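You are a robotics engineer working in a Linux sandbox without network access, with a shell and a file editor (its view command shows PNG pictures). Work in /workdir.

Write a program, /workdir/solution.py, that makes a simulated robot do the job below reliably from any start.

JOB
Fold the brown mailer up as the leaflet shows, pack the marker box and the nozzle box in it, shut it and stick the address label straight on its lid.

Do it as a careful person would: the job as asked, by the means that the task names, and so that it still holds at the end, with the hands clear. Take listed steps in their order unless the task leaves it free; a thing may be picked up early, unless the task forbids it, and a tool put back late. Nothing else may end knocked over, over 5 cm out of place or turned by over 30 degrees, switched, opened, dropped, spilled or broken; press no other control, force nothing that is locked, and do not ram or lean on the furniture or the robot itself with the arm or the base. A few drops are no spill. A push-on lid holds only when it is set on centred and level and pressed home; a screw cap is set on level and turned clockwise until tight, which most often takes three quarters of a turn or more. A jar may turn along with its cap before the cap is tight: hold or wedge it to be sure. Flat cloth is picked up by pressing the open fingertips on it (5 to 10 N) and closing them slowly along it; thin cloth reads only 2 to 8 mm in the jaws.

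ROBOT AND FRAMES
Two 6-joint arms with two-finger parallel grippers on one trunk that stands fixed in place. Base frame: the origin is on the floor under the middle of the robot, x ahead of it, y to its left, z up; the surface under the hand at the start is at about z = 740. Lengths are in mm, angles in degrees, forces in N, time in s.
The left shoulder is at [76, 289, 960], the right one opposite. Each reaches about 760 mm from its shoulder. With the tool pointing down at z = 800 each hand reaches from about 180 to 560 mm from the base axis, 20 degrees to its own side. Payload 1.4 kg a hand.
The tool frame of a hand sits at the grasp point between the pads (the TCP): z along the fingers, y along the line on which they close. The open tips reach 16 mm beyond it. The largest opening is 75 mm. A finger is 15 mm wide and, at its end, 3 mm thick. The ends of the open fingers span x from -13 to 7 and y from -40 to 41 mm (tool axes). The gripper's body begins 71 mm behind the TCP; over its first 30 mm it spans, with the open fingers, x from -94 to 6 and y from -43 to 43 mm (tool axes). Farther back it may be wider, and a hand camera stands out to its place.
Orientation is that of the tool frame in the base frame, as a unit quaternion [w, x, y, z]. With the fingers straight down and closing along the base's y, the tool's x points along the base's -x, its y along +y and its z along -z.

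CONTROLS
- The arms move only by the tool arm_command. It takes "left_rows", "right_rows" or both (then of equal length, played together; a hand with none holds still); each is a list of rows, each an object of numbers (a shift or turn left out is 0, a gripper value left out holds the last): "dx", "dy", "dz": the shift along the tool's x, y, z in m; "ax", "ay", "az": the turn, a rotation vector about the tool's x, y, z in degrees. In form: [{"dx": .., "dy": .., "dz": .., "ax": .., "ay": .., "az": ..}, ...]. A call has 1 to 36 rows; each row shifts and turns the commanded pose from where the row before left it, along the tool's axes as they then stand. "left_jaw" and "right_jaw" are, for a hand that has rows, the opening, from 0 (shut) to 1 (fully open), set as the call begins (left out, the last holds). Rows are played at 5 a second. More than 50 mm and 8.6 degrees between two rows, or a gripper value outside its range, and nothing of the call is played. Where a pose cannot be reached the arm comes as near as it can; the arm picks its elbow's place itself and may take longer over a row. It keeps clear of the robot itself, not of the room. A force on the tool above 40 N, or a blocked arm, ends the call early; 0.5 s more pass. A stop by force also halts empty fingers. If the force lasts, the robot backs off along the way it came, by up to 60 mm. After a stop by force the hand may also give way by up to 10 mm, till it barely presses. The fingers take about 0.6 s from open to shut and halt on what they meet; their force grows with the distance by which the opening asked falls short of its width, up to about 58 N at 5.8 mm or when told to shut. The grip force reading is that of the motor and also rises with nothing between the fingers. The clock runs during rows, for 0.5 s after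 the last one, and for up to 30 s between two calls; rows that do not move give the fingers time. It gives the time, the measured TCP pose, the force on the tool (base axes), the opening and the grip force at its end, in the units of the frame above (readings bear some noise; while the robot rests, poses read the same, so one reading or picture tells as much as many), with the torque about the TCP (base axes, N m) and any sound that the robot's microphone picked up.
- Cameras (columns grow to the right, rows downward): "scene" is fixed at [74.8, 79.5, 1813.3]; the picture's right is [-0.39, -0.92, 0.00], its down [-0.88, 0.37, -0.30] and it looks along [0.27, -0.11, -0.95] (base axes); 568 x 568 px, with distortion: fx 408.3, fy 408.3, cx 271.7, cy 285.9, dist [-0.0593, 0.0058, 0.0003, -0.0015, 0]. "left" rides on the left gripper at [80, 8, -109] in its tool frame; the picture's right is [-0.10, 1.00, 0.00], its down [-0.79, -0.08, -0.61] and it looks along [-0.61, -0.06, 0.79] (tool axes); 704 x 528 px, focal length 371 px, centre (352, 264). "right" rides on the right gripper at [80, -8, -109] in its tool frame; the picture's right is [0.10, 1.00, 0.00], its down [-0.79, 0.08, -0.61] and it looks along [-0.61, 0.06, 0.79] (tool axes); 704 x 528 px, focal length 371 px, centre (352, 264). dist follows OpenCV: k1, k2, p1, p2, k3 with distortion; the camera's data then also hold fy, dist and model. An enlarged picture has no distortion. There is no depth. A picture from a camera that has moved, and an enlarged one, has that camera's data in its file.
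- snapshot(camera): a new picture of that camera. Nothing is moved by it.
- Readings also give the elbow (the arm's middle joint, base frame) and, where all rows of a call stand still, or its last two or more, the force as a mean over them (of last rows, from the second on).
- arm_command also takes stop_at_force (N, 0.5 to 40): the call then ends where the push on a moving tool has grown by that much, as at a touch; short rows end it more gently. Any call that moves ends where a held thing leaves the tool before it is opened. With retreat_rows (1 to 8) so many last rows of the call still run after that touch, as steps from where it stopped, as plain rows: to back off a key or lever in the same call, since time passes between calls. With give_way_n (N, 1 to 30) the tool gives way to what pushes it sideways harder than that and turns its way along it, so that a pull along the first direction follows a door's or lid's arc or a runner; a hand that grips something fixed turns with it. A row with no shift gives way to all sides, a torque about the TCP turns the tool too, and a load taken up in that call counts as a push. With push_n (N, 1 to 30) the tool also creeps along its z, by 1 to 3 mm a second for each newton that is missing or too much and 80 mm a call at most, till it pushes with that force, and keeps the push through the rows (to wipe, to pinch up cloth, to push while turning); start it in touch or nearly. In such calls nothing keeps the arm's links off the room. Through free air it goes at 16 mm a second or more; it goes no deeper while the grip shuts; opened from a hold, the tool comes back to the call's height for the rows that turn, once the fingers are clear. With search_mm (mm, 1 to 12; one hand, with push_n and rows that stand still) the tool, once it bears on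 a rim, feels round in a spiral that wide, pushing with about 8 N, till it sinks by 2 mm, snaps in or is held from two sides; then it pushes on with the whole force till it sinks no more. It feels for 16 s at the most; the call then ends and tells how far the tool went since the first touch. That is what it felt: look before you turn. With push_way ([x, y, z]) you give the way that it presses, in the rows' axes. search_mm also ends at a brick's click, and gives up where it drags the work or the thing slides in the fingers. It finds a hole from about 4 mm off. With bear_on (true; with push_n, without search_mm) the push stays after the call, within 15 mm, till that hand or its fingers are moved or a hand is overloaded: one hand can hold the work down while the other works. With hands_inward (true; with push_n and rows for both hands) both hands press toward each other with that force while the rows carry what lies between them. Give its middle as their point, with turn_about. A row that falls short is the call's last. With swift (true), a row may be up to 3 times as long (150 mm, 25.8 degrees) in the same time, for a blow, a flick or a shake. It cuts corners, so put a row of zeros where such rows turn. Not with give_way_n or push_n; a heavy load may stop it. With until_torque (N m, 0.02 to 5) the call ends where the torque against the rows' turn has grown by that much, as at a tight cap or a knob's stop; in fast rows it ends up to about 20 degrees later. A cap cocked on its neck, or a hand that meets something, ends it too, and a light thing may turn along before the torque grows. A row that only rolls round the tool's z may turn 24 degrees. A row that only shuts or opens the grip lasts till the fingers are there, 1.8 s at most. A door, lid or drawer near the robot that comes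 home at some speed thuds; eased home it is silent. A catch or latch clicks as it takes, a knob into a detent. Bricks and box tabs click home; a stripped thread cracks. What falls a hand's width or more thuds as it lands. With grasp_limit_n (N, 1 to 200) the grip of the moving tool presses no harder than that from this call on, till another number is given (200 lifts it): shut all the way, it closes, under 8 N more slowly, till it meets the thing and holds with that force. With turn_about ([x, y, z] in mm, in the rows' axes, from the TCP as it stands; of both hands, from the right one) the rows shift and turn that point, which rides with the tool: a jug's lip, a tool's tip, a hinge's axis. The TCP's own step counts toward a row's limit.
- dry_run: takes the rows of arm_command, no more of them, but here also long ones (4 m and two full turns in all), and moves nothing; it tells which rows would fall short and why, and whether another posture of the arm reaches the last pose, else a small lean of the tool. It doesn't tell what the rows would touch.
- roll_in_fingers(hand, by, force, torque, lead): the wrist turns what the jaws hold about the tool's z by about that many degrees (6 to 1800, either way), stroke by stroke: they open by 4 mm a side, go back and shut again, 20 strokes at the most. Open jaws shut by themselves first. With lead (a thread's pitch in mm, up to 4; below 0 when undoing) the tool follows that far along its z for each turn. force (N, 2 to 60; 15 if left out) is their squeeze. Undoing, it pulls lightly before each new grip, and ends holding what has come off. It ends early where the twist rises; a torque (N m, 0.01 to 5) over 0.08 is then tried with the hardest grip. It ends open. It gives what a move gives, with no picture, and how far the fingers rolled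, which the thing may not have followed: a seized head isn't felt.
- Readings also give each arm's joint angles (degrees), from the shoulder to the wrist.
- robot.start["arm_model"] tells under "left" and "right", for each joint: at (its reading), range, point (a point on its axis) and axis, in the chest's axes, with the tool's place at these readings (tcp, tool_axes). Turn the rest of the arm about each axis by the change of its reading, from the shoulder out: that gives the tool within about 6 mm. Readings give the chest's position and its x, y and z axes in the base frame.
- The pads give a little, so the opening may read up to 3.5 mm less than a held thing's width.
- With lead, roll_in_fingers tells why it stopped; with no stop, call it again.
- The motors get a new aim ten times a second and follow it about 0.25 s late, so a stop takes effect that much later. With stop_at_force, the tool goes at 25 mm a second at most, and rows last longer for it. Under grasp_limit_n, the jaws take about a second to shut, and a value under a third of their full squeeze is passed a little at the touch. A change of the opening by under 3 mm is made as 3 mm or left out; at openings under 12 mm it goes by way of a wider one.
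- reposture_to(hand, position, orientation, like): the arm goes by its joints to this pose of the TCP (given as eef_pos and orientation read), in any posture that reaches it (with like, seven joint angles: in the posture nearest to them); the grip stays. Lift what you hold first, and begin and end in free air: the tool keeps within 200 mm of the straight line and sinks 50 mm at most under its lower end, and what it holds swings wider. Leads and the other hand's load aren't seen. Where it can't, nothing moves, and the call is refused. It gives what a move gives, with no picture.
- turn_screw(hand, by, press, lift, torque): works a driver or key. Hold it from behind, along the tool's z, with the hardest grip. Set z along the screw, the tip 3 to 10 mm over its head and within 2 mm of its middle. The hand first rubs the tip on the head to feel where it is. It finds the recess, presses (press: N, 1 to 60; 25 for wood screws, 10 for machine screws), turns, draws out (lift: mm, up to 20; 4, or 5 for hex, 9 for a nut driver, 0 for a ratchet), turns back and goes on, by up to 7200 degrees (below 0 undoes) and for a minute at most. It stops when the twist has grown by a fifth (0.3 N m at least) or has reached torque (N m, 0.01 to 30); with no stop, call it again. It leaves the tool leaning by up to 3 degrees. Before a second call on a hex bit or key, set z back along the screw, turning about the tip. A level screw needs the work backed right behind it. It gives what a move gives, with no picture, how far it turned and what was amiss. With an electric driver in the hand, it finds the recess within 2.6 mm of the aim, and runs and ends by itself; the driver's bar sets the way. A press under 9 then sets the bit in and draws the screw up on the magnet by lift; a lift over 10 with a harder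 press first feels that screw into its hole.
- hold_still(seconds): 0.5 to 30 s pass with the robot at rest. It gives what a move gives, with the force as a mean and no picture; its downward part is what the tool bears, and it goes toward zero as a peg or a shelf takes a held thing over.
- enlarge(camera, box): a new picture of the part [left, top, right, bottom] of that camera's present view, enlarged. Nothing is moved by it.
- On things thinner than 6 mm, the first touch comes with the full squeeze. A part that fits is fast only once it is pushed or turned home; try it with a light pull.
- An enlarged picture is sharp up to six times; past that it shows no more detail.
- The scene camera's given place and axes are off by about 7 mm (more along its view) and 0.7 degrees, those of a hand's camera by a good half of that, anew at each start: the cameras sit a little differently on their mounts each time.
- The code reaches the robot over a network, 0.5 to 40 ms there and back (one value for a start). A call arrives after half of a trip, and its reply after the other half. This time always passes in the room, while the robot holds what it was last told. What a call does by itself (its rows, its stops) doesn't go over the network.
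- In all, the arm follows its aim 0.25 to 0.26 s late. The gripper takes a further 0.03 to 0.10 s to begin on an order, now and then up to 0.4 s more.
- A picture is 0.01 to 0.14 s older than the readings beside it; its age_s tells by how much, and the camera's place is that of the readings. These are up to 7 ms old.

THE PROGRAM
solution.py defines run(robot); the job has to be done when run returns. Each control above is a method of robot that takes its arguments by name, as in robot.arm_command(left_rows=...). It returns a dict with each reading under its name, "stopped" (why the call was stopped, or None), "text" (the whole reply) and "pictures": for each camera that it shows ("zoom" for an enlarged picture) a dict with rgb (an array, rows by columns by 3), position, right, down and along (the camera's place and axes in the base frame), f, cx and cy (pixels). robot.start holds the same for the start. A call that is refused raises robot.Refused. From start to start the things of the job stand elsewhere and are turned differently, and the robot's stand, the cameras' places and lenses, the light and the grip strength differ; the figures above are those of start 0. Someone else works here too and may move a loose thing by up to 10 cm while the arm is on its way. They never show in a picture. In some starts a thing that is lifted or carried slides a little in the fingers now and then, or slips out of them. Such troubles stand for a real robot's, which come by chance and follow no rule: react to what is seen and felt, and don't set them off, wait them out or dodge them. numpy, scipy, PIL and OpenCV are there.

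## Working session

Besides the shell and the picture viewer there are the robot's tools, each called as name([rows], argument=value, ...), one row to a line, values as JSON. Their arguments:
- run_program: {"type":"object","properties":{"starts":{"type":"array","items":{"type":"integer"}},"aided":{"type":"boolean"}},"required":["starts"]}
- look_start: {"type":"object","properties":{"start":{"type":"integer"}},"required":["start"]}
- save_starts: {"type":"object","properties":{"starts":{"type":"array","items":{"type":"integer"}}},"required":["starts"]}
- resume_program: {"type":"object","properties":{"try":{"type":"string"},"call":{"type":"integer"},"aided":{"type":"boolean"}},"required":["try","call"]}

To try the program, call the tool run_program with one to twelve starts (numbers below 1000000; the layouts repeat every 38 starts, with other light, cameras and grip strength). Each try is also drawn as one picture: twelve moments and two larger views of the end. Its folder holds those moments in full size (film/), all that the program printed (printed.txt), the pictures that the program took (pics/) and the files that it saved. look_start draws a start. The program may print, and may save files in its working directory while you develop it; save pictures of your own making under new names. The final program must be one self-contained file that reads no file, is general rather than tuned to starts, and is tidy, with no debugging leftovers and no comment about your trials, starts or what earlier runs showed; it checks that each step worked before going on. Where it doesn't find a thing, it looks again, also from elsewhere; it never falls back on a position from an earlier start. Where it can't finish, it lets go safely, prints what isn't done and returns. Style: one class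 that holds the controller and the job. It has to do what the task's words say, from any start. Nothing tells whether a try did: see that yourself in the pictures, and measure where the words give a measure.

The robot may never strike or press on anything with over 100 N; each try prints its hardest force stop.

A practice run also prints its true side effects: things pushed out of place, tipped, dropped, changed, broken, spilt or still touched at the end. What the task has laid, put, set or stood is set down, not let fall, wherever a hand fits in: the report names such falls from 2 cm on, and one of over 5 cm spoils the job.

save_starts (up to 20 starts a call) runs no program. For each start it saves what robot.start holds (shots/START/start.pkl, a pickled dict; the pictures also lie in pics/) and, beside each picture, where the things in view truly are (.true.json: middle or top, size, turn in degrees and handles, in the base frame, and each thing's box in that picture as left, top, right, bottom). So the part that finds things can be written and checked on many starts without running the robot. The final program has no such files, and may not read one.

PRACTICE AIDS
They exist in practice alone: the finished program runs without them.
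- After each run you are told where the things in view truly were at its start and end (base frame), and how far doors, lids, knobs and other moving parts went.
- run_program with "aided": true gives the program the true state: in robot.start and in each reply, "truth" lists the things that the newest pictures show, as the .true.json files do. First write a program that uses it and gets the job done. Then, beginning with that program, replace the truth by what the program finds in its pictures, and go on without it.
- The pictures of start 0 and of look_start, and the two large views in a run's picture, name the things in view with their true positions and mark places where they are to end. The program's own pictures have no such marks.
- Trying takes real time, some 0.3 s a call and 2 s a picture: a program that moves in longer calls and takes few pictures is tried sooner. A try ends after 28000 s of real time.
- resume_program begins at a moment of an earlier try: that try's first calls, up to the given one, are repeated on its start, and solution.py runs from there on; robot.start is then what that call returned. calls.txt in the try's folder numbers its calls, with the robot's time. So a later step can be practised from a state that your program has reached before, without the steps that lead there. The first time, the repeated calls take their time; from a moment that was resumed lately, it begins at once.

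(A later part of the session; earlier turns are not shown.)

```bash
cd /workdir && cat w/ctl.py
```

```text
from geo import *


class Ctl:
    def __init__(self, robot):
        self.robot, self.reading, self.heard = robot, robot.start, ''
        self.dry = None                                          # in a rehearsal: what may be touched, and the least room so far
        chest = pose(self.reading['chest position'], np.array(self.reading['chest axes']).T)
        self.arm = {h: arm_of(self.reading['arm_model'][h], chest) for h in HANDS}
        self.offset = {h: np.zeros(6) for h in HANDS}            # what the joint readings lack
        self.stand = np.eye(4)                                   # how the trunk truly stands
        self.mount = {c: np.zeros(6) for c in (*HANDS, 'scene')}  # error in the pose of each camera
        self.jaw = {h: 75. for h in HANDS}
        self.aim, self.sent, self.goal, self.way, self.load = {}, {}, {}, {}, {}
        self.adrift = {h: False for h in HANDS}
        for h in HANDS:
            self.anchor(h)
        self.lens = {c: self.view(c, self.reading['pictures'][c]) for c in self.mount}
        self.where, self.angles = {}, {n: 0. for n in PANELS}
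        self.locked, self.packed, self.labelled = (), (), False
        self.table = 160, 1100                                   # its front and back edge
        self.random = np.random.default_rng(0)

    # ---- readings

    @property
    def M(self):
        return self.where['mailer']

    def call(self, name, **arguments):
        reply = getattr(self.robot, name)(**arguments)
        if 'left_eef_pos' in reply:
            self.reading = reply
            self.heard += ' '.join(re.findall(r'heard: (.*)', reply['text']))
        return reply

    def expect(self, fact, trouble):
        if not (fact or self.dry):
            raise RuntimeError(trouble)

    def read(self, h):
        w, *v = self.reading[h + '_orientation']
        return pose(self.reading[h + '_eef_pos'], Rotation.from_quat([*v, w]).as_matrix()) @ TIP

    def joints(self, h):
        if self.dry:
            return self.goal[h]
        return ik(self.arm[h], self.read(h), np.delete(self.reading[h + '_joint angles'], 2), -5)[0] - PLAY * self.way[h]

    def tool(self, h, q=None):
        """Where the fingertips truly are at these joint readings (the present ones if left out)."""
        return self.stand @ fk(self.arm[h], (self.joints(h) if q is None else q) + self.offset[h])

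    def meant(self, h):
        """The pose that the hand was last sent to, in the mailer's frame."""
        return inv(self.M) @ self.tool(h, self.goal[h])

    def at(self, h):
        return inv(self.M) @ self.tool(h)

    def lag(self, h):
        return (self.meant(h) - self.at(h))[:3, 3]

    def anchor(self, h):
        self.aim[h], self.way[h], self.load[h] = self.read(h), np.zeros(6), FREE
        self.goal[h] = self.sent[h] = self.joints(h)

    # ---- planning

    def solve(self, h, G, q=None):
        """Joint readings that put the fingertips at G, or None."""
        for seed in (self.goal[h], HOME) if q is None else (q,):
            q, short = ik(self.arm[h], inv(self.stand) @ G, seed + self.offset[h])
            if short < 3:
                return q - self.offset[h]
        return None

    def spheres(self, h, q, jaw):
        centres, radii = bulk(self.arm[h], q + self.offset[h], jaw)
        return put(self.stand, centres), radii

    def parts(self, *names):
        return [part for name in names if name in self.where for part in bodies(name, self.where[name], self.angles)]

    def apart(self, h, centres, radii, postures):
        """Free room between spheres of an arm and the rest of the robot, its other arm being as `postures` say."""
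        g = OTHER[h]
        others, sizes = self.spheres(g, postures[g], self.jaw[g])
        room = (np.linalg.norm(centres[..., None, :] - others, axis=-1) - sizes - radii[:, None]).min((-1, -2))
        return np.minimum(room + 10 * (postures is self.sent), box_gap(centres, radii, PLATFORM))

    def clearance(self, h, q, jaw, touching=()):
        """Free room round the arm in each posture; `touching` names what it may come close to, or its 'fingers'."""
        centres, radii = self.spheres(h, q, jaw)
        if 'fingers' in touching:
            centres, radii = np.delete(centres, FINGERS, -2), np.delete(radii, FINGERS)
        room = self.apart(h, centres, radii, self.goal)
        if 'table' not in touching:
            room = np.minimum(room, (centres[..., 2] - radii).min(-1) - TABLE)
        for box in self.obstacles(touching):
            room = np.minimum(room, box_gap(centres, radii, box))
        return room

    def obstacles(self, but):
        return [(F @ body.centre, body.half) for F, body in self.parts(*(name for name in self.where if name not in but))]

    def rehearse(self, M, touching, action, *arguments):
        """The least room that the arms would have for an action with the mailer at M; nothing moves."""
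        ghost = copy.copy(self)
        for name in ('where', 'angles', 'goal', 'sent', 'way', 'load', 'jaw'):
            setattr(ghost, name, dict(getattr(self, name)))
        ghost.where['mailer'], ghost.dry = M, SimpleNamespace(touching=('mailer', 'table', *touching), room=99)
        try:
            getattr(ghost, action)(*arguments)
        except RuntimeError:
            return -99
        return ghost.dry.room

    def route(self, h, end, jaw, touching=()):
        """Postures from the present one to `end` that keep clear of everything known."""
        start = self.goal[h]
        need = min(20, *(self.clearance(h, np.array([start, end]), jaw, touching) - 2))
        t = np.linspace(0, 1, 31)
        bumps = np.sin(np.pi * t[:, None] * [1, 2, 3])
        line = start + t[:, None] * (end - start)
        wanted = np.minimum(20, need + 150 * np.minimum(t, 1 - t))
        if (self.clearance(h, line, jaw, touching) > wanted - 1).all():
            return line
        low, high = self.arm[h].range.T + np.array([[3], [-3]]) - self.offset[h]
        best = np.zeros((3, 6))
        for attempt in range(40):
            tries = best + self.random.normal(size=(24, 3, 6)) * np.array([[12], [7], [4]]) * self.random.random((24, 1, 1))
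            tries[0] = best
            paths = np.clip(line + bumps @ tries, np.minimum(low, line), np.maximum(high, line))
            lack = np.maximum(wanted - self.clearance(h, paths, jaw, touching), 0)
            pick = np.argmin(lack.sum(1) + lack.max(1) + .02 * np.abs(tries).sum((1, 2)))
            best = tries[pick]
            if lack[pick].max() < (1 if attempt < 25 else 8):
                return paths[pick]
        raise RuntimeError(f'no clear way for the {h} hand')

    # ---- moving

    def place(self, p, R, force=O, moment=O):
        """A waypoint given in the mailer's frame: fingertip pose, and the force and moment to exert there."""
        return self.M @ pose(p, R), np.r_[self.M[:3, :3] @ force, self.M[:3, :3] @ moment]

    def rows(self, h, poses):
        """Rows that take the hand's aim through the poses, and for each row the pose that it heads for."""
        rows, heads = [], []
        for k, B in enumerate(poses):
            A = self.aim[h]
            far, turn = gap(A @ inv(TIP), B @ inv(TIP))
            n = int(max(far / 44, turn / 8)) + 1
            if len(rows) + n > 36:
                break
            for i in range(1, n + 1):
                G = between(A, B, i / n)
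                D = TIP @ inv(self.aim[h]) @ G @ inv(TIP)
                rows.append(dict(zip(('dx', 'dy', 'dz', 'ax', 'ay', 'az'), map(float, [*D[:3, 3] / 1000, *rotvec(D[:3, :3])]))))
                heads.append(k)
                self.aim[h] = G
        return rows, heads

    def play(self, h, postures, **options):
        """Sends the hand through the postures. A flap that parts from the fingers only interrupts it."""
        if self.dry:
            self.sent[h] = postures[-1]
            return
        poses, g = list(fk(self.arm[h], np.array(postures))), OTHER[h]
        for _ in range(12):
            rows, heads = self.rows(h, poses)
            reply = self.call('arm_command', **{h + '_rows': rows, h + '_jaw': self.jaw[h] / 75}, **options)
            stopped = reply['stopped'] or ''
            if 'left the tool' in stopped:
                held = self.aim[g]
                for hand in HANDS:
                    self.aim[hand], self.adrift[hand] = self.read(hand), True
                self.call('arm_command', **{g + '_rows': self.rows(g, [held])[0]})
                row = re.search(r'row (\d+)', stopped)
                poses = poses[heads[min(int(row[1]), len(heads)) - 1] if row else 0:]
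            elif stopped or 'out of reach' in reply['text']:
                break
            else:
                poses = poses[heads[-1] + 1:]
                if not poses:
                    self.sent[h] = postures[-1]
                    return
        for hand in HANDS if stopped else (h,):
            self.anchor(hand)
            self.adrift[hand] = True
        raise RuntimeError(f"the {h} arm was stopped: {stopped or 'out of reach'}")

    def follow(self, h, path, **options):
        """Plays (posture, load) pairs, leading each joint by what the load and its friction hold back."""
        arm, postures = self.arm[h], []
        last = self.goal[h] + yielding(arm, self.goal[h], self.load[h])
        for q, load in path:
            lead = q + yielding(arm, q, load)
            self.way[h] = np.clip(self.way[h] + (lead - last) / .1, -1, 1)
            postures.append(lead + DEAD * self.way[h])
            last, self.goal[h], self.load[h] = lead, q, load
        if self.dry:
            true, led = np.array([q for q, _ in path]), np.array(postures)
            self.dry.room = min(self.dry.room, self.clearance(h, true, self.jaw[h], self.dry.touching).min(),
                                self.apart(h, *self.spheres(h, led, self.jaw[h]), self.sent).min(), 20 * (LEAD - np.abs(led - true).max()))
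        self.play(h, postures, **options)

    def move(self, h, waypoints, step=20, turn=6, **options):
        """Straight lines through the waypoints, at most `step` mm and `turn` degrees a row."""
        q, load, path = self.goal[h], self.load[h], []
        A = self.tool(h, q)
        for B, wanted in waypoints:
            far, angle = gap(A, B)
            change = np.linalg.norm((wanted - load) * [1, 1, 1, .01, .01, .01])
            n = int(max(far / step, angle / turn, change / step * 5) - .01) + 1
            for i in range(1, n + 1):
                q = self.solve(h, between(A, B, i / n), q)
                if q is None:
                    raise RuntimeError(f'the {h} hand cannot reach {B[:3, 3].round()}')
                path.append((q, load + (wanted - load) * i / n))
            A, load = B, wanted
        self.follow(h, path, **options)

    def travel(self, h, waypoint, jaw=None, touching=()):
        """Goes to a pose through free air, round whatever is in the way."""
        end = self.solve(h, waypoint[0])
        if end is None:
            raise RuntimeError(f'the {h} hand cannot reach {waypoint[0][:3, 3].round()}')
        jaw = self.jaw[h] if jaw is None else jaw
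        path = np.array([end, end]) if self.dry else self.route(h, end, max(jaw, self.jaw[h]), touching)
        run = np.r_[0, np.cumsum(np.abs(np.diff(path, axis=0) * [1.5, 1.3, 1.3, 1, 1, .8]).max(1))] + np.linspace(0, 1e-6, len(path))
        marks = np.linspace(0, run[-1], int(run[-1] / 6) + 2)[1:]
        self.jaw[h] = jaw
        self.follow(h, [(q, FREE) for q in np.array([np.interp(marks, run, joint) for joint in path.T]).T])
        if self.adrift[h] and not self.dry:
            self.realign(h)

    def realign(self, h):
        """After a stop the robot's aim is not quite known: names it outright."""
        G = self.aim[h] @ inv(TIP)
        self.call('reposture_to', hand=h, position=G[:3, 3].tolist(), orientation=np.roll(Rotation.from_matrix(G[:3, :3]).as_quat(), 1).tolist())
        self.adrift[h] = False

    def grip(self, h, jaw, limit=200):
        self.jaw[h] = jaw
        self.play(h, [self.sent[h]] * 4, grasp_limit_n=limit)
        return self.reading[h + '_width']

    def settle(self, h, within=1.):
        """Nudges the joints past their friction till the fingertips are where they were sent."""
        for _ in range(4):
            q = self.joints(h)
            if gap(self.tool(h, q), self.tool(h, self.goal[h]))[0] < within:
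                return
            error = self.goal[h] - q
            moving = np.abs(error) > .04
            taut = (self.sent[h] - q) * np.sign(error) > .7 * DEAD
            self.way[h] = np.where(moving, np.sign(error), self.way[h])
            self.play(h, [np.where(moving, np.where(taut, self.sent[h] + error, self.goal[h] + .8 * DEAD * np.sign(error)), self.sent[h])])

    def wait(self, seconds):
        if not self.dry:
            self.call('hold_still', seconds=seconds)

    def lift(self, h, by=40, way=Z):
        """Takes the load off, then draws the hand away."""
        G = self.meant(h)
        self.move(h, [self.place(G[:3, 3] + way * d, G[:3, :3]) for d in (2, by)])

    def park(self, h):
        """Takes the hand out of the way, farther where it would hide the mailer from the scene camera."""
        g, eye = SIDE[h], self.lens['scene'].C[:3, 3]
        x, y = self.M[:2, 3] if 'mailer' in self.where else (400, 0)
        rays = unit(np.array([(x + a, y + b, TABLE + 30) for a in range(-100, 201, 50) for b in range(-150, 151, 50)]) - eye)
        options = []
        for cost, p, camera in ((0, [290, -g * 400, 930], [-1, -g * .7, 0]), (.1, [120, -g * 520, 960], [-1, g * .3, 0])):
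            G = pose(p, tilt(unit(camera)))
            centres, radii = self.spheres(h, self.solve(h, G, HOME), 75)
            hidden = (np.linalg.norm(np.cross((centres - eye)[:, None], rays), axis=-1) < 1.2 * radii[:, None]).any(0)
            options.append((cost + hidden.mean(), G))
        G = min(options, key=lambda option: option[0])[1]
        if gap(G, self.tool(h, self.goal[h]))[0] > 30:
            self.travel(h, (G, FREE), 75)
```

```bash
cd /workdir && cat w/ops.py
```

```text
from eye import *


class Ops(Eye):
    # ---- handling the mailer

    def finger(self, p, R, toward, jaw, force=O):
        """A waypoint that puts the pad of the finger on the side `toward` at p."""
        back = -np.sign(R[:, 1] @ toward) * R[:, 1] * jaw / 2
        return self.place(p + back, R, force, np.cross(-back, force))

    def verify(self):
        """Looks again with the hands close to the mailer, and gives up the move if the mailer has gone."""
        self.expect(self.look() < 20, 'the mailer has moved')

    def hold(self, h, p, jaw=75, lean=35, force=18, turn=0):
        """Presses the mailer down at p with both fingertips."""
        p, best = np.array([*p, 0.])[:3], (-99, np.eye(3))
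        for more, round_by in ((0, 0), (9, 0), (15, -20), (0, -30), (-14, 0), (0, 30), (-14, -40), (15, -55)):
            out = heading((turn + round_by) * SIDE[h]) * SIDE[h]
            R = tilt(out, (-out, min(lean + more, 40)))
            low, high = (self.solve(h, self.M @ pose(P, R)) for P in (p, p + 35 * Z - 10 * out))
            room = -99 if low is None or high is None else min(
                self.clearance(h, low, jaw, ['fingers']), 20 * (LEAD - .8 - np.abs(yielding(self.arm[h], low, np.r_[-force * Z, O])).max()))
            best = (room, R) if room > best[0] + 4 else best
            if best[0] > 6:
                break
        R = best[1]
        self.travel(h, self.place(p + 35 * Z, R), jaw)
        self.verify()
        self.move(h, [self.place(p + 12 * Z, R)])
        self.settle(h, 2)
        self.move(h, [self.place(p + 5 * Z, R), self.place(p + 4 * Z, R, -force * Z)], 12)

    def bear(self, h, G, force=O, high=0):
        """Sends a hand that holds the mailer to G, raised by `high` or bearing on the mailer with a force."""
        self.move(h, [self.place(G[:3, 3] + high * Z, G[:3, :3], force)], 8)

    def carry(self, M, h, name, camera, lean):
        """Pinches an upright flap and moves the mailer to M by it."""
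        panel, F = PANELS[name], folded(np.eye(4), self.angles)[name]
        p = put(F, panel.hinge + (26 * panel.out + 86 * Y if 'ear' in name else 42 * panel.out + 45 * camera))
        across = np.eye(3) - np.outer(F[:3, 2], F[:3, 2])
        R = frame(across @ tilt(camera, (-camera, lean))[:, 2], across @ camera)
        self.travel(h, self.place(p - 55 * R[:, 2], R), 28)
        self.verify()
        self.move(h, [self.place(p, R)], 10)
        self.settle(h, 1.5)
        self.pinch(h, name, 30)
        self.move(h, [self.place(p + Z, R)])
        self.where['mailer'] = M
        self.move(h, [self.place(p + Z, R)], 12, 3)
        self.settle(h, 2)
        self.grip(h, 24)
        self.move(h, [self.place(p - 55 * R[:, 2], R)])

    def drag(self, M, h, turn):
        """Shifts the mailer to M under two fingertips, in short pulls that let no force build up."""
        shut = self.angles['lid'] > 80
        self.hold(h, (0, 0, 63 * shut), 60, 12, 7, turn)
        G, pressed, friction = self.meant(h), self.at(h), 3.
        for _ in range(30):
            way = put(inv(self.M), M[:3, 3])
            if np.linalg.norm(way) < 4:
                break
            self.where['mailer'] = self.M @ pose(way * min(1, 14 / np.linalg.norm(way)))
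            self.bear(h, G, friction * unit(way) - 7 * Z)
            behind = (pressed - self.at(h))[:3, 3] * [1, 1, 0] * (not self.dry)
            self.where['mailer'], friction = self.M @ pose(-behind), np.clip(friction + .1 * behind @ unit(way), 1, 8)
        self.bear(h, G, -7 * Z)
        self.lift(h)

    def peel(self, h, name, along, length, camera, holder, push, side=0, jaw=42):
        """Raises a flat flap by the friction of one pad on its edge, far enough for it to stay off the table."""
        g, u, top = OTHER[h], PANELS[name].out, 44
        hinge = PANELS[name].hinge * [1, 1, 0] + along + (6 * np.sin(np.radians(side)) - .5) * Z

        def way(a, inward=0, up=0, out=0, high=0, leaning=None):
            R = tilt(camera, (-camera, side), (-u, 8 + max(0, (leaning or a) - 14) * .55))
            G = self.finger(hinge + swung(u, a, length + out) + high * Z, R, u, jaw)[0]
            return G, self.place(O, R, swung(u, a, -inward, up))[1]

        self.travel(h, way(0, out=8, high=30), jaw)
        self.hold(g, *holder)
        self.verify()
        held, weight = self.meant(g), self.load[g][2] * Z
        self.move(h, [way(0, out=5, high=7)], 6)
        self.settle(h)
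        self.move(h, [way(0, 0, -2, 3), way(0, 0, -5, 3)], 4)
        self.move(h, [way(0, 5.5, -5)], 4)
        self.bear(g, held, weight + u * push / 5)
        self.move(h, [way(0, push, -4)], 5)
        for angles in ((0, 1, 2, 4, 7, 10, 13), (14, 15), (16, 17), (18, 19), (20, 22), (25, 28), (33, 38, top)):
            self.move(h, [way(a, push * (1 - max(0, a - 24) / 60), push / 4 * min(1, (a + 1) / 14)) for a in angles], 4)
            self.expect(self.lag(h) @ swung(u, angles[-1], 1) < 18, f'the {h} hand slipped off the {name}')
        self.wait(4)
        self.move(h, [way(top * .7, 4, 1, leaning=top)], 8)
        self.bear(g, held, weight)
        self.move(h, [way(top * .45, leaning=top), way(top * .45, out=15, leaning=top), way(top * .45, out=15, high=35, leaning=top)], 8)
        self.angles[name] = 18.

    def fold(self, h, name, along, length, camera, holder, side, force):
        """Pushes a raised flap over as far as it goes, so that it springs back to about upright."""
        u, rest, top = PANELS[name].out, np.clip(self.angles[name], 12, 70), 145
        hinge = PANELS[name].hinge + along

        def way(a, inward=0, up=0, off=O):
            p = hinge + swung(u, a, length) + swung(u, max(a, 65), -13, -4)
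            p[2] = max(p[2], 2.5 + 6 * np.sin(np.radians(side)))
            return self.place(p + off, tilt(camera, (-camera, side), (-u, np.interp(a, (30, 90), (20, 30)))), swung(u, a, -inward, up))

        self.travel(h, way(rest, off=14 * u + 30 * Z), 0)
        if holder:
            self.hold(OTHER[h], *holder)
        self.verify()
        self.move(h, [way(rest, off=12 * u)], 8)
        self.settle(h, 1.5)
        self.move(h, [way(rest), way(rest, 3 * (rest < 40))] +
                  [way(a, np.interp(a, (20, 60), (force, 0)), .8 * force) for a in np.arange(rest + 4, 60, 8)], 5)
        for a in np.linspace(72, top, 6):
            self.move(h, [way(a, 0, force)], 6)
            force = np.clip(force + .15 * self.lag(h) @ swung(u, a, 0, 1), 1, 12)
        self.wait(8)
        self.move(h, [way(top - 75 * t, 0, force * (1 - t)) for t in (.2, .4, .6, .8, 1)] + [way(top - 75, off=8 * u + 40 * Z)], 10)
        self.angles[name] = 83.

    def front_wall(self, h):
        u = SIDE[h] * X
        if self.angles['front wall'] < 30:
            self.peel(h, 'front wall', 32 * u, 64.8, u, (12 * u + 38 * Y, 30, 40, 24, 10), 10.5, 22)
            self.lift(OTHER[h])
        self.fold(h, 'front wall', 68 * u, 64.8, u, (28 * Y - 15 * u, 40, 40, 20, 20), 25, 4.5)

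    def back_ear(self, h):
        name, holder = f'{h} back ear', (45 * Y, 75, 25, 22)
        if self.angles[name] < 30:
            self.peel(h, name, 82 * Y, 52.1, -Y, holder, 7.5, 10, 32)
            holder = None
        self.fold(h, name, 84 * Y, 52.1, -Y, holder, 12, 2.5)

    def front_ear(self, side, h):
        """Pinches an ear of the upright front wall from above and twists it in."""
        g, name = SIDE[side], f'{side} front ear'
        rest = np.clip(self.angles[name], 0, 70)
        skew = max(0, 20 - rest)

        def way(ear, wall=86, high=0, skew=0):
            up = swung(-Y, wall, 1)
            p = np.array([g * 89.9, -56.4, MID]) + up * (38 + high) + rot(up * g * ear) @ X * g * 28
            return self.place(p, frame(-up, rot(up * g * (ear + skew)) @ X * -g))

        self.hold(OTHER[h], (-SIDE[h] * 165, 5), force=15)
        self.travel(h, way(rest, self.angles['front wall'], 50, skew), 32)
        self.verify()
        self.move(h, [way(rest, self.angles['front wall'], 0, skew)], 10)
        self.settle(h, 1.5)
        self.pinch(h, name, 25)
        self.move(h, [way(a) for a in np.linspace(rest + skew, 150, 14)], turn=5)
        self.wait(8)
        self.move(h, [way(a) for a in (135, 120, 105, 90, 85)])
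        self.grip(h, 25)
        self.move(h, [way(85, high=55)])
        self.angles[name] = 85.

    def pinch(self, h, name, limit=200, least=1.):
        self.expect(self.grip(h, 0, limit) > least, f'the {h} hand missed the {name}')

    def swing(self, h, keep=False):
        """Turns the back wall up by an ear, as far as the wrist goes. Unless it is kept, it is let spring back."""
        g, name, rest = SIDE[h], f'{h} back ear', np.clip(self.angles['back wall'], 0, 88)
        slant = 42 if keep else min(rest, 42)
        top = 48 + slant

        def way(b, press=0, high=0):
            F = folded(np.eye(4), {'back wall': b, name: self.angles[name]})[name]
            z, x = F[:3, :3] @ heading(slant * g) * -g, F[:3, :3] @ rot(Z * slant * g) @ -Y
            p = put(F, [g * (89.9 + 22), 56.4 + 26, MID]) - z * high
            return self.place(p, frame(z, x), -press * Z, X * press * (56.6 + p[1]))

        self.travel(h, way(rest, high=55), 26)
        self.verify()
        self.move(h, [way(rest)], 10)
        self.settle(h, 1.5)
        self.pinch(h, name)
        self.move(h, [way(b, min(3, .2 * (b - rest)) if rest < 5 else 2 * (b - rest) / (top - rest)) for b in np.linspace(rest, top, 10)[1:]], turn=3)
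        self.angles['back wall'] = top
        if not keep:
            self.wait(8)
            self.angles['back wall'] = end = max(rest, .65 * (top - 13))
            self.move(h, [way(b, 2 * (b - end) / (top - end)) for b in np.linspace(top, end, 5)[1:]], turn=4)
            self.grip(h, 26)
            self.move(h, [way(end, high=55)])

    def back_wall(self, h):
        """Creases the back wall, stroke by stroke, till it stays well up."""
        self.hold(OTHER[h], (-30 * SIDE[h], -10), 50, 30, 15)
        for _ in range(5):
            if self.angles['back wall'] < 39:
                self.swing(h)
                self.look('back wall')

    def side_wall(self, h):
        """Locks a side wall. The other hand holds the back wall up by its ear, or the mailer by the wall that is locked."""
        g = OTHER[h]
        if g in self.locked:
            self.travel(g, self.astride(g, 90), 34)
            self.verify()
            self.move(g, [self.astride(g, 45), self.astride(g, 22)], 10)
            self.settle(g, 2)
            self.pinch(g, f'{g} wall', least=4)
        else:
            self.swing(g, True)
        self.roll(h, 28 if g in self.locked else 36)

    def astride(self, h, z, press=0):
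        """A waypoint with the fingers on both sides of a rolled wall, and the palm on its top when z is low."""
        R = tilt(-Y, (Y, 46))
        return self.place(90 * SIDE[h] * X + 28 * Y + z * Z, R, -press * Z, np.cross(R @ [6, 0, -87], -press * Z))

    def roll(self, h, high, jaw=50):
        """Raises a side wall, rolls it over the ears and presses its tabs home, while the other hand holds the mailer."""
        g = OTHER[h]
        u, held = SIDE[h] * X, self.meant(g)
        hinge = 93.2 * u + MID * Z

        def way(p, lean, force=O, jaw=jaw, side=38, y=6):
            return self.finger(p + y * Y, tilt(-Y, (Y, side), (-u, lean)), -u, jaw, force)

        def rising(a, force=1.5, off=O, jaw=jaw):
            lean = np.interp(a, (10, 60), (30, 20))
            p = hinge + swung(u, a, 135) + swung(u, max(a, 85 - lean), -np.interp(a, (20, 90), (17, 28)), -4)
            return way(p + off, lean, swung(u, a, 0, force), jaw, np.interp(a, (10, 70), (8, 38)), np.interp(a, (15, 60), (20, 6)))

        self.travel(h, rising(9, 0, 20 * u + 35 * Z, 0), 0)
        self.bear(g, held, high=high)
        self.move(h, [rising(9, 0, 15 * u, 0)], 8)
        self.settle(h, 1.5)
        self.move(h, [rising(9, 0, jaw=0), rising(18, 1, jaw=0)], 6)
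        self.bear(g, held, -8 * Z)
        self.move(h, [rising(a, jaw=0) for a in np.linspace(24, 60, 6)], 8)
        for width in np.linspace(14, jaw, 3):
            self.jaw[h] = width
            self.move(h, [rising(60, jaw=width)] * 2, 8)
        self.move(h, [rising(a) for a in (70, 80, 90)], 8)
        top = hinge + 65 * Z - 3 * u
        self.move(h, [way(top + swung(u, a, 42, -4), 20, swung(u, a, 0, 3)) for a in (105, 130, 155, 180)] +
                  [way(hinge - 45 * u + z * Z, lean, -3 * Z, side=side, y=y) for z, lean, side, y in ((50, 12, 40, 10), (36, 6, 43, 16), (26, 3, 46, 22))], 8)
        self.jaw[h] = 13
        self.move(h, [self.astride(h, 26)] * 2, 4, grasp_limit_n=200)
        self.heard = ''
        for press in (14, 18, 22):
            self.move(h, [self.astride(h, 16, 3), self.astride(h, 14, press)], 5)
            self.grip(h, 0, 35)
            self.grip(h, 17)
            if self.heard.count('click') >= 2:
                break
        self.move(h, [self.astride(h, 20)], 8)
        self.expect('click' in self.heard, f'the {h} wall did not click home')
        self.locked += (h,)
        self.angles.update({f'{h} {name}': 90. for name in ('outer wall', 'wall top', 'inner wall', 'front ear', 'back ear')})
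        self.angles.update({'front wall': 90., 'back wall': 90.})
```

```bash
cd /workdir && cat w/lid.py && cat w/job.py
```

```text
from ops import *


class Lid(Ops):
    def grasp(self, name, end, lean, skew, side, high=0):
        """A pose with the fingers on the long sides of a box."""
        camera = rot(Z * skew) @ self.where[name][:3, 0] * end
        R = tilt(camera, (-camera, lean), (np.cross(Z, camera), side))
        return pose(self.where[name][:3, 3] + (high - 4 + abs(side) / 3) * Z, R)

    def pack(self, name, h, grip):
        """Takes a box by its long sides and lays it in the mailer, on what is there already."""
        floor = 2 * MID + 20 * len(self.packed)

        def laying(p, press=0):
            G = pose(p, rot(X * 7) @ rot(Z * 90 * (1 - SIDE[h] * grip[0]))) @ held
            return self.place(G[:3, 3], G[:3, :3], -press * Z)

        self.travel(h, (self.grasp(name, *grip, 70), FREE), 75)
        self.locate(name, [h])
        self.move(h, [(self.grasp(name, *grip, 25), FREE)])
        self.settle(h, 1.5)
        self.move(h, [(self.grasp(name, *grip), FREE)], 8)
        self.pinch(h, name, 20, 38)
        held, over = inv(self.where[name]) @ self.tool(h), 190 * SIDE[h] * X - 20 * Y + 95 * Z
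        self.move(h, [(self.grasp(name, *grip, 45), FREE), laying(over)])
        self.look()
        self.move(h, [laying(over), laying([0, -12, 95])])
        self.expect(self.reading[h + '_width'] > 38, f'the {name} has slipped out')
        held = self.in_hand(h, name, held)
        self.move(h, [laying([0, -12, 90])])
        self.settle(h, 1.5)
        self.move(h, [laying([0, -2, floor + 24]), laying([0, -2, floor + 12], 2)], 8)
        self.grip(h, min(75, self.reading[h + '_width'] + 12))
        self.move(h, [laying([0, -14, 95])], 10)
        self.where[name] = self.M @ pose([0, -2, floor + 10])
        self.locate(name, [h])
        del self.where[name]
        self.packed += (name,)

    def wing(self, h):
        """Pushes a wing of the upright lid round from behind as far as it goes, while the other hand holds the tray down."""
        u, name = SIDE[h] * X, f'{h} wing'
        rest = np.clip(self.angles[name], 0, 75)

        def way(a, push=0, off=0, high=0):
            along, behind = rot(-SIDE[h] * a * Z) @ u, rot(-SIDE[h] * a * Z) @ Y
            p = 82.3 * u + (56.4 - 1.5 * push * behind[1]) * Y + (112 + high) * Z + 40 * along + (6 + off) * behind
            R = tilt(heading(-90 - 20 * SIDE[h]), (Y, np.interp(a, (0, 75, 150), (-10, 10, 46))), (-u, 52))
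            return self.place(p, R, -push * behind)

        self.hold(OTHER[h], -10 * u - 5 * Y + 43 * Z, 0, 35, 15, -68)
        self.travel(h, way(rest, off=16, high=20), 0)
        self.verify()
        self.move(h, [way(rest, off=10)], 8)
        self.settle(h, 1.5)
        self.move(h, [way(rest, 1)] + [way(a, 3 if 50 < a < 120 else 4) for a in np.linspace(rest + 10, 155, 11)], 6)
        self.wait(8)
        self.move(h, [way(a, 4 * (a - 80) / 75) for a in (140, 120, 100, 80)] + [way(80, off=20)], 10)
        self.angles[name] = 90.

    def crease(self, h, top=75):
        """Pinches the tuck flap and turns it forward."""
        u, rest = SIDE[h] * X, np.clip(self.angles['tuck flap'], 0, 30)

        def way(t, back=0, press=0):
            F = folded(np.eye(4), {'back wall': 90, 'tuck flap': t})['tuck flap']
            R = F[:3, :3] @ frame(rot(Z * -SIDE[h] * 35) @ -Y, u)
            return self.place(put(F, 40 * u + (231 + 18) * Y + MID * Z) - back * R[:, 2], R, press * (-Z - .3 * Y))

        self.travel(h, way(rest, 60), 36)
        self.verify()
        self.move(h, [way(rest, 50)])
        self.settle(h, 1.5)
        self.move(h, [way(rest)], 10)
        self.pinch(h, 'tuck flap', 30)
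        self.move(h, [way(t, 0, 6) for t in np.linspace(rest, top, 9)], turn=4)
        self.wait(8)
        self.angles['tuck flap'] = rest = .65 * (top - 13)
        self.move(h, [way(t, 0, 6 * (t - rest) / (top - rest)) for t in np.linspace(top, rest, 4)[1:]])
        self.grip(h, 26)
        self.move(h, [way(rest, 60)])

    def shut(self, h):
        """Combs the tuck flap down, takes it and the lid between the fingers, steers it behind the front wall and presses the lid home."""
        u, rest = SIDE[h] * X, self.angles['tuck flap']

        def comb(t, push=0, high=0):
            lid = np.interp(t, (25, 65, 90, 125), (0, 6, 6, 0))
            F = folded(np.eye(4), {'back wall': 90, 'lid': lid, 'tuck flap': t})['tuck flap']
            R = tilt(u, (-u, 30), (Y, np.interp(t, (37, 125), (12, 0))))
            return self.finger(put(F, 20 * u + (231 + 44) * Y) + high * Z, R, -Y, 66, push * F[:3, 2])

        def corner(lid, press, lean, depth=36):
            F = folded(np.eye(4), {'back wall': 90, 'lid': lid})['lid']
            R = tilt(u, (-u, np.interp(lid, (0, 60), (30, 15))), (Y, lean))
            return self.finger(put(F, 20 * u + (231 - depth) * Y), R, Y, self.jaw[h], np.interp(lid, (0, 15, 25), (0, 1.5, 0)) * F[:3, 2] - press * Z)

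        self.travel(h, comb(rest, high=25), 66)
        self.verify()
        self.move(h, [comb(rest, high=22)])
        self.settle(h, 1.5)
        self.move(h, [comb(rest)] + [comb(t, np.interp(t, (rest, 100), (0, 3.5))) for t in np.linspace(rest, 115, 7)[1:]], 8)
        self.jaw[h] = 38
        self.move(h, [corner(0, 4, -8)], 6, grasp_limit_n=200)
        self.move(h, [corner(a, np.interp(a, (15, 30, 50), (5, 3, 2)), .65 * a - 8) for a in (8, 16, 25, 36, 48, 60, 70)], 15, 8)
        for a, self.jaw[h], lean in ((74, 42, 32), (76, 50, 24), (78, 60, 16), (80, 72, 10)):
            self.move(h, [corner(a, 3.5, lean, 32)], 15, 8)
        self.move(h, [corner(a, press, 6, 28) for a, press in ((86, 4), (90, 8), (90, 14))], 5)
        self.wait(8)
        self.lift(h, 50)
        self.angles.update({'lid': 90., 'tuck flap': 90.})

    def label(self, h, end, lean):
        """Peels the label off its feeder by its free end and rolls it onto the lid, far end first."""
        g = OTHER[h]

        def taking(y, z):
            R = tilt(end * X, (Y, lean))
            return self.where['label'] @ pose(y * Y + z * Z + swung(Y, lean, self.jaw[h] / 2), R), FREE

        def laying(n, high=0):
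            p = np.array([22, .34 * n - 23, 66.5 + .75 * n + high])
            return self.place(p + swung(Y, lean - 9, self.jaw[h] / 2), tilt(end * X, (Y, lean - 9)))

        def pressing(y, z, force=0):
            return self.place([22, y, z], tilt(-SIDE[h] * X, (SIDE[h] * X, 28)), -force * Z)

        self.jaw[h] = 40
        self.travel(h, taking(-60, 40))
        self.locate('label', ['scene', h])
        self.move(h, [taking(-53, 5), taking(-46, -14)], 10)
        self.settle(h)
        self.move(h, [taking(-30, -14), taking(-29, 2), taking(-21, 4)], 3)
        for self.jaw[h] in (27, 14):
            self.move(h, [taking(-21, 4)], 4)
        self.jaw[h] = 0
        self.move(h, [taking(-21, 4)] * 4, 2, grasp_limit_n=6)
        self.pinch(h, 'label', 6, .2)
        self.move(h, [taking(.23 * n - 21, .64 * n) for n in (20, 35, 50, 64)] + [taking(-6, 80)], 4)
        self.expect(self.reading[h + '_width'] > .2, 'the label has slipped out')
        self.move(h, [laying(67, 45)])
        self.travel(g, pressing(28, 150), 0)
        self.look()
        self.move(h, [laying(67, 45), laying(67, 12)], 8)
        self.settle(h)
        self.move(h, [laying(n) for n in (64, 45, 25, 8)], 4)
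        self.move(g, [pressing(25, 80)])
        self.settle(g)
        self.move(g, [pressing(25, 70), pressing(25, 68, 8)], 6)
        self.jaw[h] = 14
        self.move(h, [laying(8)] * 2)
        self.move(h, [self.place(np.array([22, -70, 76]) + swung(Y, lean - 9, 7), tilt(end * X, (Y, lean - 9)))], 5)
        self.labelled = True
        self.lift(h, 50)
        self.lift(g, 20)
from lid import *


class Job(Lid):
    # ---- the job

    def room(self, M, points):
        """Free room round these points of the mailer, were it to stand at M."""
        P = put(M, points)
        feet = P[(points[:, 2] < 5) & (np.abs(points[:, 0]) < 95)]
        return min(feet[:, 0].min() - self.table[0] - 15, *(box_gap(P, 0, (F, np.maximum(half, 10))) for F, half in self.obstacles(['mailer'])))

    def handles(self):
        """The flaps by which the mailer can be carried, each with a side for the hand's camera."""
        if self.angles['lid'] > 45:
            return []
        ears = [(f'{h} back ear', -Y) for h in HANDS if self.angles[f'{h} back ear'] > 70 and self.angles['back wall'] < 10]
        return [('front wall', u) for u in (X, -X) if self.angles['front wall'] > 70] + ears

    def shifts(self, M):
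        """The ways in which a hand could bring the mailer to M."""
        hands = sorted(HANDS, key=lambda h: SIDE[h] * (M + self.M)[1, 3])
        ways = [('carry', M, h, *handle, lean) for lean in (10, 30, 42) for h in hands for handle in self.handles()]
        ways = ways or [('drag', M, h, turn) for h in hands for turn in (-50, -90, 0)]
        return (way for way in ways if self.rehearse(self.M, (), *way) > 0)

    def arrange(self, ways, touching):
        """The first of these ways that is open where the mailer stands; else a way to bring it to where one is."""
        points = rims_of(bodies('mailer', np.eye(4), self.angles))[0, ::2]
        here, best = self.room(self.M, points), (0, None)
        for way in ways * bool(here > -2):
            if self.rehearse(self.M, touching, *way) > 0:
                return way
        yaws = range(-125, -54, 5) if self.handles() else [yaw_of(self.M)]
        spots = [(x, y, yaw) for x in range(335, 491, 15) for y in range(-240, 121, 15) for yaw in yaws]
        spots.sort(key=lambda p: np.linalg.norm((np.array(p) - (395, 0, -90)) * (1.5, .6, 4)))
        tried = np.zeros((1, 3))
        for spot in spots:
            M = flat(*spot)
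            room = self.room(M, points)
            if room > best[0] and np.linalg.norm((tried - spot) * (1, .6, 3), axis=1).min() > 16 + len(tried) / 5:
                tried = np.r_[tried, [spot]]
                if min(self.room(between(self.M, M, t), points) for t in np.linspace(0, 1, 9)) > min(0, here) - 6:
                    room = min(room, max(self.rehearse(M, touching, *way) for way in ways))
                    if room > best[0] and (way := next(self.shifts(M), None)):
                        best = room, way
            if best[0] > 10 - len(tried) / 6 and best[1] or len(tried) > 100:
                break
        self.expect(best[1], 'there is no place for the mailer')
        return best[1]

    def packings(self, name):
        """The ways to pack a box, the squarest grips first."""
        grips = [(end, lean, skew, side) for end in (1, -1) for lean in (10, 20, 0, 30, 40) for skew in (0, 14, -14, 25, -25) for side in (0, 12, -12)]
        grips.sort(key=lambda grip: abs(grip[1] - 12) + 2 * abs(grip[2]) + 4 * abs(grip[3]))
        ways = (('pack', name, h, grip) for grip in grips for h in HANDS
                if all(self.solve(h, self.grasp(name, *grip, high)) is not None for high in (0, 70)))
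        return list(islice(ways, 4))

    def withdraw(self):
        """Lets go, draws the hands back along their fingers and parks them."""
        for h in sorted(HANDS, key=lambda h: np.linalg.norm(self.load[h])):
            if self.clearance(h, self.goal[h], self.jaw[h]) < 10:
                if self.jaw[h] == 0 and self.reading[h + '_width'] > 1:
                    self.grip(h, min(75, self.reading[h + '_width'] + 14))
                way = unit(.5 * Z - self.meant(h)[:3, 2])
                self.lift(h, 60, way if self.rehearse(self.M, (), 'lift', h, 60, way) > -99 else Z)
        for h in sorted(HANDS, key=lambda h: -self.tool(h)[2, 3]):
            self.park(h)

    def steps(self):
        """The steps that are not done: the name of each, the hinges that it turns, and the ways to do it."""
        angle, both = self.angles, ('right', 'left')
        if not self.locked:
            if angle['front wall'] < 72:
                ears = [] if self.handles() else both
                yield ('raise the front wall', ['front wall'] + [f'{h} back ear' for h in ears],
                       [('front_wall', h) for h in both] + [('back_ear', h) for h in ears])
            for h in both:
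                if angle[f'{h} back ear'] < 72:
                    yield f'fold the {h} back ear', [f'{h} back ear'], [('back_ear', h)]
            for h in both:
                if angle[f'{h} front ear'] < 72:
                    yield f'fold the {h} front ear', [f'{h} front ear', 'front wall'], [('front_ear', h, g) for g in (h, OTHER[h])]
            if angle['back wall'] < 38:
                yield 'raise the back wall', ['back wall'], [('back_wall', h) for h in both]
        for count in range(len(self.locked), 2):
            hinges = [f'{h} {name}' for h in HANDS if h not in self.locked for name in ('outer wall', 'wall top', 'inner wall')]
            yield f"lock the {('first', 'second')[count]} side wall", ['back wall'] + hinges, [('side_wall', h) for h in HANDS if h not in self.locked]
        for name in BOXES:
            if name not in self.packed:
                yield f'pack the {name}', [], self.packings(name)
        if angle['lid'] < 84:
            for h in both:
                if angle[f'{h} wing'] < 80:
                    yield f'fold the {h} wing', [f'{h} wing'], [('wing', h)]
            if angle['tuck flap'] < 25:
                yield 'crease the tuck flap', ['tuck flap'], [('crease', h) for h in both]
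            yield 'shut the lid', ['lid'], [('shut', h) for h in both]
        if not self.labelled:
            yield 'stick the label on', [], [('label', 'right', end, lean) for lean in (55, 46) for end in (1, -1)]

    def prepare(self):
        for h in HANDS:
            self.park(h)
        self.discover('mailer', 'leaflet')
        for h in HANDS:
            self.park(h)
        self.calibrate()
        self.discover('leaflet', 'label', *BOXES, 'board', least=2)
        self.where['feeder'] = self.where['label']

    def step(self, name, hinges, ways):
        """Tries a step, or what has to go before it. Tells what was tried."""
        action = ways[0][0]
        try:
            action, *arguments = self.arrange(ways, ('label', 'feeder') if action == 'label' else (*BOXES, 'board') * (action == 'pack'))
            getattr(self, action)(*arguments)
        except RuntimeError as trouble:
            print(f'Trouble while trying to {name}: {trouble}.')
        self.withdraw()
        self.look(*hinges)
        return action

    def work(self):
        tries = []
        while step := next(self.steps(), None):
            tries.append((step[0], self.step(*step)))
            if tries.count(tries[-1]) > 4:
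                return
```

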